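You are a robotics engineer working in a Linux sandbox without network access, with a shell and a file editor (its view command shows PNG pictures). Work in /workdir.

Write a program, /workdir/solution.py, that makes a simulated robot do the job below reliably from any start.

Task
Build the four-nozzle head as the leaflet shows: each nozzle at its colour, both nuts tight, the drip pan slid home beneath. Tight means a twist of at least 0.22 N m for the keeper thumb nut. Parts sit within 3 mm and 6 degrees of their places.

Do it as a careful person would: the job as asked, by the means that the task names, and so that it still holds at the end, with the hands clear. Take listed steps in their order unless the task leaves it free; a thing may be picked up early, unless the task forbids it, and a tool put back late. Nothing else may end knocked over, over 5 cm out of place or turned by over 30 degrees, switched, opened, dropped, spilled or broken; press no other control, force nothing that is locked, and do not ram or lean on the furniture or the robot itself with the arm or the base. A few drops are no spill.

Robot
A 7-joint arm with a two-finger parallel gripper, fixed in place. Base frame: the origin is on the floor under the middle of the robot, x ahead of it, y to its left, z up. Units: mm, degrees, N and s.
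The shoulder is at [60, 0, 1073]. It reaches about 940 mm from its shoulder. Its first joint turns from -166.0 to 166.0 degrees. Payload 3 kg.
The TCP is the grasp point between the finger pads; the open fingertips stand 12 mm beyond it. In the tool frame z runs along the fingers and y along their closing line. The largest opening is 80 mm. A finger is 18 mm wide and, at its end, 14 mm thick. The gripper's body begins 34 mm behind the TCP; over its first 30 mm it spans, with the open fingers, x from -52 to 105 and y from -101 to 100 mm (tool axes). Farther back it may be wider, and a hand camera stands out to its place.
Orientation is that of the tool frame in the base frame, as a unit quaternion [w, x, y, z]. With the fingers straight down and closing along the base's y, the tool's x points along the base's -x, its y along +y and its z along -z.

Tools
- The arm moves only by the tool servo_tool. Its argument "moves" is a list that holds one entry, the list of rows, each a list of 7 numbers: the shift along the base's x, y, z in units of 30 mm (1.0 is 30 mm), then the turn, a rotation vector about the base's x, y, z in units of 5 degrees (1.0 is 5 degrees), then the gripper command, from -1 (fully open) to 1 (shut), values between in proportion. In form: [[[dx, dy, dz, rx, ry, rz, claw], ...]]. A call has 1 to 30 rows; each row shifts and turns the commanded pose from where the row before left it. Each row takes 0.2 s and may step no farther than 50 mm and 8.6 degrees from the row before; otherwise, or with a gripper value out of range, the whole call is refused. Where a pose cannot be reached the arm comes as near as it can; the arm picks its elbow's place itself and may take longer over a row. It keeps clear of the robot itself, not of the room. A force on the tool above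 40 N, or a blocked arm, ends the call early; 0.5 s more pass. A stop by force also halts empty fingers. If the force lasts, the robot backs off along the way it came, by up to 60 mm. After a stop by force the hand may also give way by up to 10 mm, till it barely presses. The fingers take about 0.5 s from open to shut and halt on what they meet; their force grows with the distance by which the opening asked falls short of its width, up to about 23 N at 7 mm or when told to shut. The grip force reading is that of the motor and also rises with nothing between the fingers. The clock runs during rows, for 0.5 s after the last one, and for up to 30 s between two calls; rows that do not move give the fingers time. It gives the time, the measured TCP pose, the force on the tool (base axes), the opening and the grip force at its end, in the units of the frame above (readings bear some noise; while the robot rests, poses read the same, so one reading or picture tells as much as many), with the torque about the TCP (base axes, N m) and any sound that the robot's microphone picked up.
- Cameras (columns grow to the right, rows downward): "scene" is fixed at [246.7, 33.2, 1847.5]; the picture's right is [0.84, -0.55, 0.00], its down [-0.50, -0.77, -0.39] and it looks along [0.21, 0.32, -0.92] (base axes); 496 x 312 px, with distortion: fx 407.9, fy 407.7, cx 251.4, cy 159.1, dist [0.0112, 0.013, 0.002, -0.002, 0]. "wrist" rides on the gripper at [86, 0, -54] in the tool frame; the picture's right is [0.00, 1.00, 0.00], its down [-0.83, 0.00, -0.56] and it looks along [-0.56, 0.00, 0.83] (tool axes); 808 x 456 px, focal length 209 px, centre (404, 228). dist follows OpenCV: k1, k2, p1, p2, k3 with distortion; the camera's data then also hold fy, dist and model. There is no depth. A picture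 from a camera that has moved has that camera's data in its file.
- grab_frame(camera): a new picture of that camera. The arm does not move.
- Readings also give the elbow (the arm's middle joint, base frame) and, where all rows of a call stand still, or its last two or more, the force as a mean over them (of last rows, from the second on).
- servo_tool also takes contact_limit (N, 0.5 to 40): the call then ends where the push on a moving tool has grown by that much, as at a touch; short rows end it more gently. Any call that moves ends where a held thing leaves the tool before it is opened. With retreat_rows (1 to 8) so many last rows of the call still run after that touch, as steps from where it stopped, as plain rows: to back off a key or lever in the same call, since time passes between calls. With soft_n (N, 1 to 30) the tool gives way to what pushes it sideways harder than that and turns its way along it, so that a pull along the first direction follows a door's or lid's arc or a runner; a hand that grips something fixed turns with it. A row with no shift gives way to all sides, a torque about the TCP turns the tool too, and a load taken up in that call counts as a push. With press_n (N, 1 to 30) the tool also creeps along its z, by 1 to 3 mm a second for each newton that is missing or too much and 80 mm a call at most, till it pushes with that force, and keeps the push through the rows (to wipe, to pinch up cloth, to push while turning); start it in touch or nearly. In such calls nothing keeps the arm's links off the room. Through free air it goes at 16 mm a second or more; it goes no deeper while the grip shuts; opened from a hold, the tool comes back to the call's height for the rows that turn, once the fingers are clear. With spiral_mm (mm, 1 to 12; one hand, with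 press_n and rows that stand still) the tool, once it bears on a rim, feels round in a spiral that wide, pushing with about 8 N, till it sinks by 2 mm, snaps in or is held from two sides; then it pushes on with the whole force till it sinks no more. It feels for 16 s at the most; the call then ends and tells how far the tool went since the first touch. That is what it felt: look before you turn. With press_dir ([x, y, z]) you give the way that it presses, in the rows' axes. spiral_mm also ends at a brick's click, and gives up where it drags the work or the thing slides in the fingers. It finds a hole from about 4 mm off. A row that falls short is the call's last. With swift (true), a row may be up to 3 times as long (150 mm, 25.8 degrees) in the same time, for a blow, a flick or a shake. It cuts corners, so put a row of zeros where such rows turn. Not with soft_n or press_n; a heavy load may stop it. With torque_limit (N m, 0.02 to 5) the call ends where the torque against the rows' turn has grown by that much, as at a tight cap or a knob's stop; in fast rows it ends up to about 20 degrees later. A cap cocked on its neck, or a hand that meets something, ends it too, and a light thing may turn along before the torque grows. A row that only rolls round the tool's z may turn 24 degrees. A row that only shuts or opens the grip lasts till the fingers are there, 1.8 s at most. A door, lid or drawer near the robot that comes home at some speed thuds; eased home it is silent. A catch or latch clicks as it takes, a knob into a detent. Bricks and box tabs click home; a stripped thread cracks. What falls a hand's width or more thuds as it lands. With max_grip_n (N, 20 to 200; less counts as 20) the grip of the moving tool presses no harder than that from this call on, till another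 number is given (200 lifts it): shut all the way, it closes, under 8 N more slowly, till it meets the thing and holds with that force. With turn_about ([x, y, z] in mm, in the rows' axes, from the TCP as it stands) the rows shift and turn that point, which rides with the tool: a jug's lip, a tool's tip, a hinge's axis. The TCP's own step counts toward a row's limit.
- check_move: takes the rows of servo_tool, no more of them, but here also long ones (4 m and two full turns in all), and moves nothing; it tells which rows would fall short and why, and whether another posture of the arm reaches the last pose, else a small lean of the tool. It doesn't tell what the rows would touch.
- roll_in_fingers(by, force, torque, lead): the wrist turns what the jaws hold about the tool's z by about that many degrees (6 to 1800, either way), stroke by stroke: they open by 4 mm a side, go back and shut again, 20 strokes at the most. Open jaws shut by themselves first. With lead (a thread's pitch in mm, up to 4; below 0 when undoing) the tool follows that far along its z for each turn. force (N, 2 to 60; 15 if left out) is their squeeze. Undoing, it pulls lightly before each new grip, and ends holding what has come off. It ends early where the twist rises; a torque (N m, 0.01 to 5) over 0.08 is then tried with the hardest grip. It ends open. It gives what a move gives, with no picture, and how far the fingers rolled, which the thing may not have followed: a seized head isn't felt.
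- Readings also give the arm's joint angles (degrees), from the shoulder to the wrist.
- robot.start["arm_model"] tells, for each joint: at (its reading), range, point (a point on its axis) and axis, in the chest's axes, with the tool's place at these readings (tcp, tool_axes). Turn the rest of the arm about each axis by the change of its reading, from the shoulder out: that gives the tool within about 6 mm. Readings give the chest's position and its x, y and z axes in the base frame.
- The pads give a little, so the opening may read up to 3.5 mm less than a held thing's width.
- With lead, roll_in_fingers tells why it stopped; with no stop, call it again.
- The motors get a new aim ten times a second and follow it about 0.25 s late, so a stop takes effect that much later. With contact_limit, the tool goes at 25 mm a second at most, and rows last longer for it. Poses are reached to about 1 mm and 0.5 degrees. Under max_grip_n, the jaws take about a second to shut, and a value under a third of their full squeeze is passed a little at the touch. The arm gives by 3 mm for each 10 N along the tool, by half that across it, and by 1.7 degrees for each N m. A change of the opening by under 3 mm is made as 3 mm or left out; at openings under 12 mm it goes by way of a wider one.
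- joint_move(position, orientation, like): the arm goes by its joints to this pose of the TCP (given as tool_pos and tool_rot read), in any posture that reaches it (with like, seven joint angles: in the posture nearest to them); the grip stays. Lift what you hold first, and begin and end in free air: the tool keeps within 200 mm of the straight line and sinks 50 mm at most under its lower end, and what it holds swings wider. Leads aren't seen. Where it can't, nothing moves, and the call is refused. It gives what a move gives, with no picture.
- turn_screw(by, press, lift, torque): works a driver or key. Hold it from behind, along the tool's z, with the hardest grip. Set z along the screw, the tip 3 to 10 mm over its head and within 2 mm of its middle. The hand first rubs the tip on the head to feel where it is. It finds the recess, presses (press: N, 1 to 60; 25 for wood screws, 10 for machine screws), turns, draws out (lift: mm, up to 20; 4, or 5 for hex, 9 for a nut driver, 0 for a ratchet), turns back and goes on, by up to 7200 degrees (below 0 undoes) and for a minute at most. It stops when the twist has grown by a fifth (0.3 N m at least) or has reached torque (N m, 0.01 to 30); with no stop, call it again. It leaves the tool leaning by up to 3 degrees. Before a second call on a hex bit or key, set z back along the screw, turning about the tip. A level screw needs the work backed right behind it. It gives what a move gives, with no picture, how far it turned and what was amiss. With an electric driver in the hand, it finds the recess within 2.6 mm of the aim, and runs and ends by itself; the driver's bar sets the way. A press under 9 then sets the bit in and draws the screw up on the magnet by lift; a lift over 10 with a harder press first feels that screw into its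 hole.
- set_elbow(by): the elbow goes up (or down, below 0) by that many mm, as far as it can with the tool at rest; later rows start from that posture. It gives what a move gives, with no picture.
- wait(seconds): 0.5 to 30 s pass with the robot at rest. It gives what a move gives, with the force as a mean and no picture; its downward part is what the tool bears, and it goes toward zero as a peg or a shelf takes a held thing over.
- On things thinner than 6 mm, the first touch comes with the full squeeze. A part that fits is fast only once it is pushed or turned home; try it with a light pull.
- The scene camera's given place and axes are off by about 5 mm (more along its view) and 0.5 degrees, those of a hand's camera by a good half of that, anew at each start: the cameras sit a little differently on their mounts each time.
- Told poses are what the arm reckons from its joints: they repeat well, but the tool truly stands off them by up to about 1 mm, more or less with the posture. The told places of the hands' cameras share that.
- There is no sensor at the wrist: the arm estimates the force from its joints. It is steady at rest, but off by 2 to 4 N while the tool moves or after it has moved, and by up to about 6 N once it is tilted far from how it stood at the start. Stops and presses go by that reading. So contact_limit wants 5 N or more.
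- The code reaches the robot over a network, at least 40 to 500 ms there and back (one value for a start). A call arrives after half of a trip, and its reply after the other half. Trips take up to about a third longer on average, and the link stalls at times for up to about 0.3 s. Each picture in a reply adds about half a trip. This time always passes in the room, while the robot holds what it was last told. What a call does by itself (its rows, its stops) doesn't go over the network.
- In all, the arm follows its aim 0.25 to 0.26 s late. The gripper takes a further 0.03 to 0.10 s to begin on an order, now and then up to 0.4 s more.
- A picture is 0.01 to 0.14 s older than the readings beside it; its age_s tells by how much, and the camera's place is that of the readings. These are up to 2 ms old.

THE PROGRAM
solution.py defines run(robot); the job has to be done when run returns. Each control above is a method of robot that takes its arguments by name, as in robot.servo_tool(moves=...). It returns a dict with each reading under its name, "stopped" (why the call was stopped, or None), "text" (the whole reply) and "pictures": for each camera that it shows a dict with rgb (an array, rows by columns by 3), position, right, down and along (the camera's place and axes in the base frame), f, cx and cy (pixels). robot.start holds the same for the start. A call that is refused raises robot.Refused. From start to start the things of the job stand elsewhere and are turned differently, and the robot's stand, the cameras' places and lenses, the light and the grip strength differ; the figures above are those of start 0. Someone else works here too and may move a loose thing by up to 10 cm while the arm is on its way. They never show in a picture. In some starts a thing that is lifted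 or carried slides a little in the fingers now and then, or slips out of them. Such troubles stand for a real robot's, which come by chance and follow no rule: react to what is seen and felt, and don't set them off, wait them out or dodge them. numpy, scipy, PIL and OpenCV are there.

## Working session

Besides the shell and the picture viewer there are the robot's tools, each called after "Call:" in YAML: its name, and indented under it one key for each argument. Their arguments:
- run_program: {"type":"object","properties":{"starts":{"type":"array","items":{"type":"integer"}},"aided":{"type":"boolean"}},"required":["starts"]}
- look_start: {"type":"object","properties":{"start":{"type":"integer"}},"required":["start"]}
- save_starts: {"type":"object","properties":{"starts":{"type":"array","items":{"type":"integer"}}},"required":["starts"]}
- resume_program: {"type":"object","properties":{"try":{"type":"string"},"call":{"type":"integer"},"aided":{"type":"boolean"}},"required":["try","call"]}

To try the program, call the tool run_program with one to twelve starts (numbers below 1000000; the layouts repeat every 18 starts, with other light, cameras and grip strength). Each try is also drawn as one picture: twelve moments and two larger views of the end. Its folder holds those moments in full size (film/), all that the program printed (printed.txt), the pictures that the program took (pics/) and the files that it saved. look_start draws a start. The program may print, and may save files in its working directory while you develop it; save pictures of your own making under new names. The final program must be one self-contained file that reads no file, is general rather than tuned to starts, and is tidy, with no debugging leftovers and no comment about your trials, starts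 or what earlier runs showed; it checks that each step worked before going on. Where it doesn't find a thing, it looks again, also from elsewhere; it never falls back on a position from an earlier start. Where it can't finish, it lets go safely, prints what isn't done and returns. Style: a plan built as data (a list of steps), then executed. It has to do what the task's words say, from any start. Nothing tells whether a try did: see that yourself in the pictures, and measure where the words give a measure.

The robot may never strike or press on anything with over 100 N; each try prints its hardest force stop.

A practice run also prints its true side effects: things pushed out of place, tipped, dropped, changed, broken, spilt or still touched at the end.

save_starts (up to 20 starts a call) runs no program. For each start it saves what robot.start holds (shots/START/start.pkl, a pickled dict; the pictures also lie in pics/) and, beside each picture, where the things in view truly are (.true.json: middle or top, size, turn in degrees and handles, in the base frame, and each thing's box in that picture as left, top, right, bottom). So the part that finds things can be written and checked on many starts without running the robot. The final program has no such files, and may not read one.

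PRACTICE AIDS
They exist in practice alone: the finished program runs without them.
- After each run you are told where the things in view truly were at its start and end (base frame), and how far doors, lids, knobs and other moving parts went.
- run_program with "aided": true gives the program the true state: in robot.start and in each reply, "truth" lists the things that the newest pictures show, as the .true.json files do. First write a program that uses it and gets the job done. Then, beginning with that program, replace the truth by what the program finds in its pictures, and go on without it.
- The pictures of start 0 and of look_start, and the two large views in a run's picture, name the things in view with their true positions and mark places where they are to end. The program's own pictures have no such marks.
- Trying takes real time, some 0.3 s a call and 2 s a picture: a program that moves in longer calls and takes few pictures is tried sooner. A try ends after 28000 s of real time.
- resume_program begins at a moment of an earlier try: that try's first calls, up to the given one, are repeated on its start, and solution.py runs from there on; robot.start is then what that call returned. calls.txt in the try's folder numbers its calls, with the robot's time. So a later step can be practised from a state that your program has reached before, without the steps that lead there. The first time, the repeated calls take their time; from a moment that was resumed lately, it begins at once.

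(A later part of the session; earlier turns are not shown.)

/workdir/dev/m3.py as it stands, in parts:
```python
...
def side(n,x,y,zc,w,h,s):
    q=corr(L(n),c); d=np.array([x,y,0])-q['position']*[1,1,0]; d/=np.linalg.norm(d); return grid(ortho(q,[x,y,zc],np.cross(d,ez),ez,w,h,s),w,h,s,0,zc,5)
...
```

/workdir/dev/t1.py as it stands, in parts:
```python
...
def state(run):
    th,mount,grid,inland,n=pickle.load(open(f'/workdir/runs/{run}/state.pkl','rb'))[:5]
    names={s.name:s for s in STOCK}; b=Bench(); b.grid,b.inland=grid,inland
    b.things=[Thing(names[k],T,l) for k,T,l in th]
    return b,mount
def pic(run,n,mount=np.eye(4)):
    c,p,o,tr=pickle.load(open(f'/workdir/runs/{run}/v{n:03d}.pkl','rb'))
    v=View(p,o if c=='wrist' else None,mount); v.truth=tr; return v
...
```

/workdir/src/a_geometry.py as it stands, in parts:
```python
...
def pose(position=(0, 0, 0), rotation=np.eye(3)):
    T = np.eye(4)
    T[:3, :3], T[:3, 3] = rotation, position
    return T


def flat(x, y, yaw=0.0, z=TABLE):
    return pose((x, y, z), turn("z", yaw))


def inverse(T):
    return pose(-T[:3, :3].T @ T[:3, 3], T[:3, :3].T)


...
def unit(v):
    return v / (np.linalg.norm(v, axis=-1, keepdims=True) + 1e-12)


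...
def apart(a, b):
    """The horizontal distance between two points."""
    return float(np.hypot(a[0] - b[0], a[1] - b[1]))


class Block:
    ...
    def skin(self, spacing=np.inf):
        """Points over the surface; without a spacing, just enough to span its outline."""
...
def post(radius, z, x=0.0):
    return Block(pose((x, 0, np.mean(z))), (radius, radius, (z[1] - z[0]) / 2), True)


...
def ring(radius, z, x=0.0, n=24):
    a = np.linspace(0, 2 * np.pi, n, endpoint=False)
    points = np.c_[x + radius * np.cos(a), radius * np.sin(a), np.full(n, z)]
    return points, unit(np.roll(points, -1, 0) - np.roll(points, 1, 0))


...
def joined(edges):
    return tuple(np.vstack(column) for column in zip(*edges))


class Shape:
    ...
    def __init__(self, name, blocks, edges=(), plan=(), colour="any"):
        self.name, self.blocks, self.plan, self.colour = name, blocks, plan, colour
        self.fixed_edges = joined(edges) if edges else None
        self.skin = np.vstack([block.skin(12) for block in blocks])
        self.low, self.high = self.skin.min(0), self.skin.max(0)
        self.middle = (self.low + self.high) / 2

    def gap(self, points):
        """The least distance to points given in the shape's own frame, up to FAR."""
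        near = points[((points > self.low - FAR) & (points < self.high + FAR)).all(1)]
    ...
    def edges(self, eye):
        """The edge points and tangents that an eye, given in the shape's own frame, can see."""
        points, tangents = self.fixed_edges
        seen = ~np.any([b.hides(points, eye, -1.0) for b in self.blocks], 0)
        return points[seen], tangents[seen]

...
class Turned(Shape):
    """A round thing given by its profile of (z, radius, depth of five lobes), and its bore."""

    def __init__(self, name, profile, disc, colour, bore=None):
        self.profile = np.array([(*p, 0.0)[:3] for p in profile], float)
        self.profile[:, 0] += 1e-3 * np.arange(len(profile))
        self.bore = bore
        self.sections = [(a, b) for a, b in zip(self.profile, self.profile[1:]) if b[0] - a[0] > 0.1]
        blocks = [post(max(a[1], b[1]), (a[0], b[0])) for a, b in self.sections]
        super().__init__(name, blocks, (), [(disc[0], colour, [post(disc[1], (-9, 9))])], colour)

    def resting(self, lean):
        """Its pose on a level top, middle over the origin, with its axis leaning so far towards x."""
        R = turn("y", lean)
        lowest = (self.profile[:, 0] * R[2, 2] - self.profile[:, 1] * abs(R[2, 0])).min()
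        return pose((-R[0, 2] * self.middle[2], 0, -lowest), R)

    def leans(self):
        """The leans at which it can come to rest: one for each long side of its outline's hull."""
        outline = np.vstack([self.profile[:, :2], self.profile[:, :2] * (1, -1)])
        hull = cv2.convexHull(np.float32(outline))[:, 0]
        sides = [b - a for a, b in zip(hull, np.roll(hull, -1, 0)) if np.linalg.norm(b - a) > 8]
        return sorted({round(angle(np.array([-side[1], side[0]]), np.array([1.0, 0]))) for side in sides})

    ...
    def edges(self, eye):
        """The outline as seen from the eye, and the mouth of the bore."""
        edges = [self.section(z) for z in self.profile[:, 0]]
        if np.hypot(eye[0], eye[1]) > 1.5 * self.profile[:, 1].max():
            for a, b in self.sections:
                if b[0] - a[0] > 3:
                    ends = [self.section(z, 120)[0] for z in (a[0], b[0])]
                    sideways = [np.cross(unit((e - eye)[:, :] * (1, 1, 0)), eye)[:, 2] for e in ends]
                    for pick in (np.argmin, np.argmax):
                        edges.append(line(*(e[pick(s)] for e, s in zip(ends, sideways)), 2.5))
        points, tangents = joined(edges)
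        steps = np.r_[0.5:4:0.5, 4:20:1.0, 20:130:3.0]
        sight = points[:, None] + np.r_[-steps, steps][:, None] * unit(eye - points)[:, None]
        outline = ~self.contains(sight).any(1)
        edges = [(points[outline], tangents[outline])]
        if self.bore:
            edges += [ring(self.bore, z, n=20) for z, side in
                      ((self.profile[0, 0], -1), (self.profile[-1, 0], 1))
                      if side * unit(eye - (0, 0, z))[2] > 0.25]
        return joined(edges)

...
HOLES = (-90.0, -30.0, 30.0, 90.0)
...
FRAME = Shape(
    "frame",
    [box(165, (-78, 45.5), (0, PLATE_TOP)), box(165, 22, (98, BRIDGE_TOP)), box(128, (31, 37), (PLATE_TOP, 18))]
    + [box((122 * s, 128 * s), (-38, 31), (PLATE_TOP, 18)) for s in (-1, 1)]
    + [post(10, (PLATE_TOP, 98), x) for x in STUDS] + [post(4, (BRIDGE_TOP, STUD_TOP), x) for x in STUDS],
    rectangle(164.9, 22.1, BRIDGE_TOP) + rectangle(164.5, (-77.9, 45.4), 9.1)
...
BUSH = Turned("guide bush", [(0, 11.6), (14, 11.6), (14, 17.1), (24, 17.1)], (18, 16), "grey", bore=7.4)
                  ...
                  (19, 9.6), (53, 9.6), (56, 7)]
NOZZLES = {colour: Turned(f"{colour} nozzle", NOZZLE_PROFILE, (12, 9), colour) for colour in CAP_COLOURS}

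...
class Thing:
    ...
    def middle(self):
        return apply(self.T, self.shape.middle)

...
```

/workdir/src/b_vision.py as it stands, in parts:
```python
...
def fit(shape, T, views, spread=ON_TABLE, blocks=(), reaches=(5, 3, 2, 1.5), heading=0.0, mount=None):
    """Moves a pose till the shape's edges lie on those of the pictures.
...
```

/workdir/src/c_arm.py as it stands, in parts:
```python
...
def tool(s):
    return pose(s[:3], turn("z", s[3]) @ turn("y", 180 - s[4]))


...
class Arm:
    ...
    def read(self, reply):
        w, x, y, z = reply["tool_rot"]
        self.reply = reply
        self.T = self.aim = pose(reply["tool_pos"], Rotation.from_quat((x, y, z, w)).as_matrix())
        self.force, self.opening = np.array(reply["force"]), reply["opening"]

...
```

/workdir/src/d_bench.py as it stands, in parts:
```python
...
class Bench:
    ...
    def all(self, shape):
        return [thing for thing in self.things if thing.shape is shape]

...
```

```bash
cd /workdir; python - <<'E'
import re
p='src/a_geometry.py'; s=open(p).read()
s=s.replace('''        self.middle = (self.low + self.high) / 2

    def gap''','''        self.middle = (self.low + self.high) / 2
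        self.core = np.vstack([0.75 * block.skin(12) + 0.25 * block.T[:3, 3] for block in blocks])

    def gap''')
s=s.replace('''    """A round thing given by its profile of (z, radius, depth of five lobes), and its bore."""

    def __init__(self, name, profile, disc, colour, bore=None):''','''    """A round thing given by its profile of (z, radius, depth of five lobes), and its bore.

    spot is the (z, radius) of a ball inside it that shows its colour from any side.
    """

    def __init__(self, name, profile, spot, colour, bore=None):''')
s=s.replace('''        self.bore = bore
''','''        self.bore, self.spot = bore, spot
''')
s=s.replace("[(disc[0], colour, [post(disc[1], (-9, 9))])]","[(spot[0], colour, [post(spot[1], (-9, 9))])]")
s=s.replace('''middle over the origin, with its axis''','''spot over the origin, with its axis''')
s=s.replace("-R[0, 2] * self.middle[2], 0, -lowest","-R[0, 2] * self.spot[0], 0, -lowest")
s=s.replace('''        """The outline as seen from the eye, and the mouth of the bore."""''','''        """The outline as seen from the eye, and the near rim of the bore."""''')
s=s.replace("(e - eye)[:, :] * (1, 1, 0)","(e - eye) * (1, 1, 0)")
s=s.replace('''        if self.bore:
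            edges += [ring(self.bore, z, n=20) for z, side in
                      ((self.profile[0, 0], -1), (self.profile[-1, 0], 1))
                      if side * unit(eye - (0, 0, z))[2] > 0.25]
        return joined(edges)''','''        for z, side in ((self.profile[0, 0], -1), (self.profile[-1, 0], 1)):
            if self.bore and side * unit(eye - (0, 0, z))[2] > 0.25:
                points, tangents = ring(self.bore, z)
                near = points[:, :2] @ eye[:2] > 0
                edges.append((points[near], tangents[near]))
        return joined(edges)''')
s=re.sub(r'BUSH = Turned.*\n.*\n.*\n','''BUSH = Turned("guide bush", [(0, 11.2), (14.5, 12.3), (14.5, 17.1), (24, 17.1)], (16, 15), "grey", bore=8.0)
SPACER = Turned("spacer", [(0, 11.1), (15, 11.1)], (8, 10), "orange", bore=4.4)
NUT = Turned("thumb nut", [(0, 8.2), (13, 8.2), (13, 16.3, 2.8), (24, 16.1, 2.8)], (16, 14), "black")
''',s)
s=s.replace("NOZZLE_PROFILE, (12, 9), colour","NOZZLE_PROFILE, (38, 9), colour")
open(p,'w').write(s)
E
cat > tmp/q.py <<'E'
exec(open('dev/t1.py').read())
b,m=state('012_start1')
def tru(v,name,p):
    c=[t for t in v.truth if name in t['name']]; return min(c,key=lambda t:apart(t['centre'],p))
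for bore in (7.4,7.8,8.2,8.6):
  BUSH.bore=bore
  for ns in ((19,23),(44,48),(70,74),(96,100)):
    vs=[pic('012_start1',n,m) for n in ns]; t=tru(vs[-1],'bush',vs[-1].tool[:3,3])
    r=fit(BUSH,flat(*t['centre'][:2]),vs,(5,5,1,0,0,0)); print(bore,(r.T[:3,3]-t['centre']+(0,0,12)).round(1),round(r.support,2),end=' | ')
  print()
BUSH.bore=8
F=b.all(FRAME)[0]
for x,(n0,n1) in zip(HOLES,((28,42),(53,68),(79,94),(105,120))):
    for n in (n0,n1):
        v=pic('012_start1',n,m); r=fit(BUSH,F.T@pose((x,0,96)),[v],(1,1,3,0,0,0),F.blocks,(3,2,1.5)); print(n,(inverse(F.T)@r.T)[:3,3],round(r.support,2),r.count)
for s in (BUSH,SPACER,NUT,NOZZLES['red']): print(s.name,s.leans())
E
python tmp/q.py
```

```text
7.4 [ 0.4  1.1 -0.3] 0.78 | 7.4 [ 0.8  0.8 -0.1] 0.76 | 7.4 [-0.2  0.7 -0.1] 0.76 | 7.4 [-0.2  0.4 -0.2] 0.79 | 
7.8 [ 0.4  1.1 -0.3] 0.8 | 7.8 [ 0.7  0.8 -0.1] 0.8 | 7.8 [-0.2  0.7 -0.1] 0.8 | 7.8 [-0.2  0.4 -0.2] 0.8 | 
8.2 [ 0.5  1.1 -0.4] 0.81 | 8.2 [ 0.8  0.7 -0.2] 0.82 | 8.2 [-0.2  0.7 -0.1] 0.82 | 8.2 [-0.1  0.4 -0.2] 0.81 | 
8.6 [ 0.5  1.1 -0.4] 0.82 | 8.6 [ 0.9  0.7 -0.2] 0.83 | 8.6 [-0.1  0.7 -0.1] 0.81 | 8.6 [-0.1  0.4 -0.2] 0.82 | 
28 [-89.82   0.05  95.39] 0.17 54
42 [-90.34   0.01  96.29] 0.8 54
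53 [-30.15  -0.14  95.12] 0.15 54
68 [-30.63   0.1   95.77] 0.93 54
79 [30.01 -0.   96.1 ] 0.06 54
94 [29.45  0.24 95.98] 0.91 54
105 [90.29  0.01 95.45] 0.13 54
120 [89.39 -0.37 96.08] 0.93 54
guide bush [0, 68, 90, 180]
spacer [0, 90, 180]
thumb nut [0, 58, 91, 180]
red nozzle [82, 95, 180]
```

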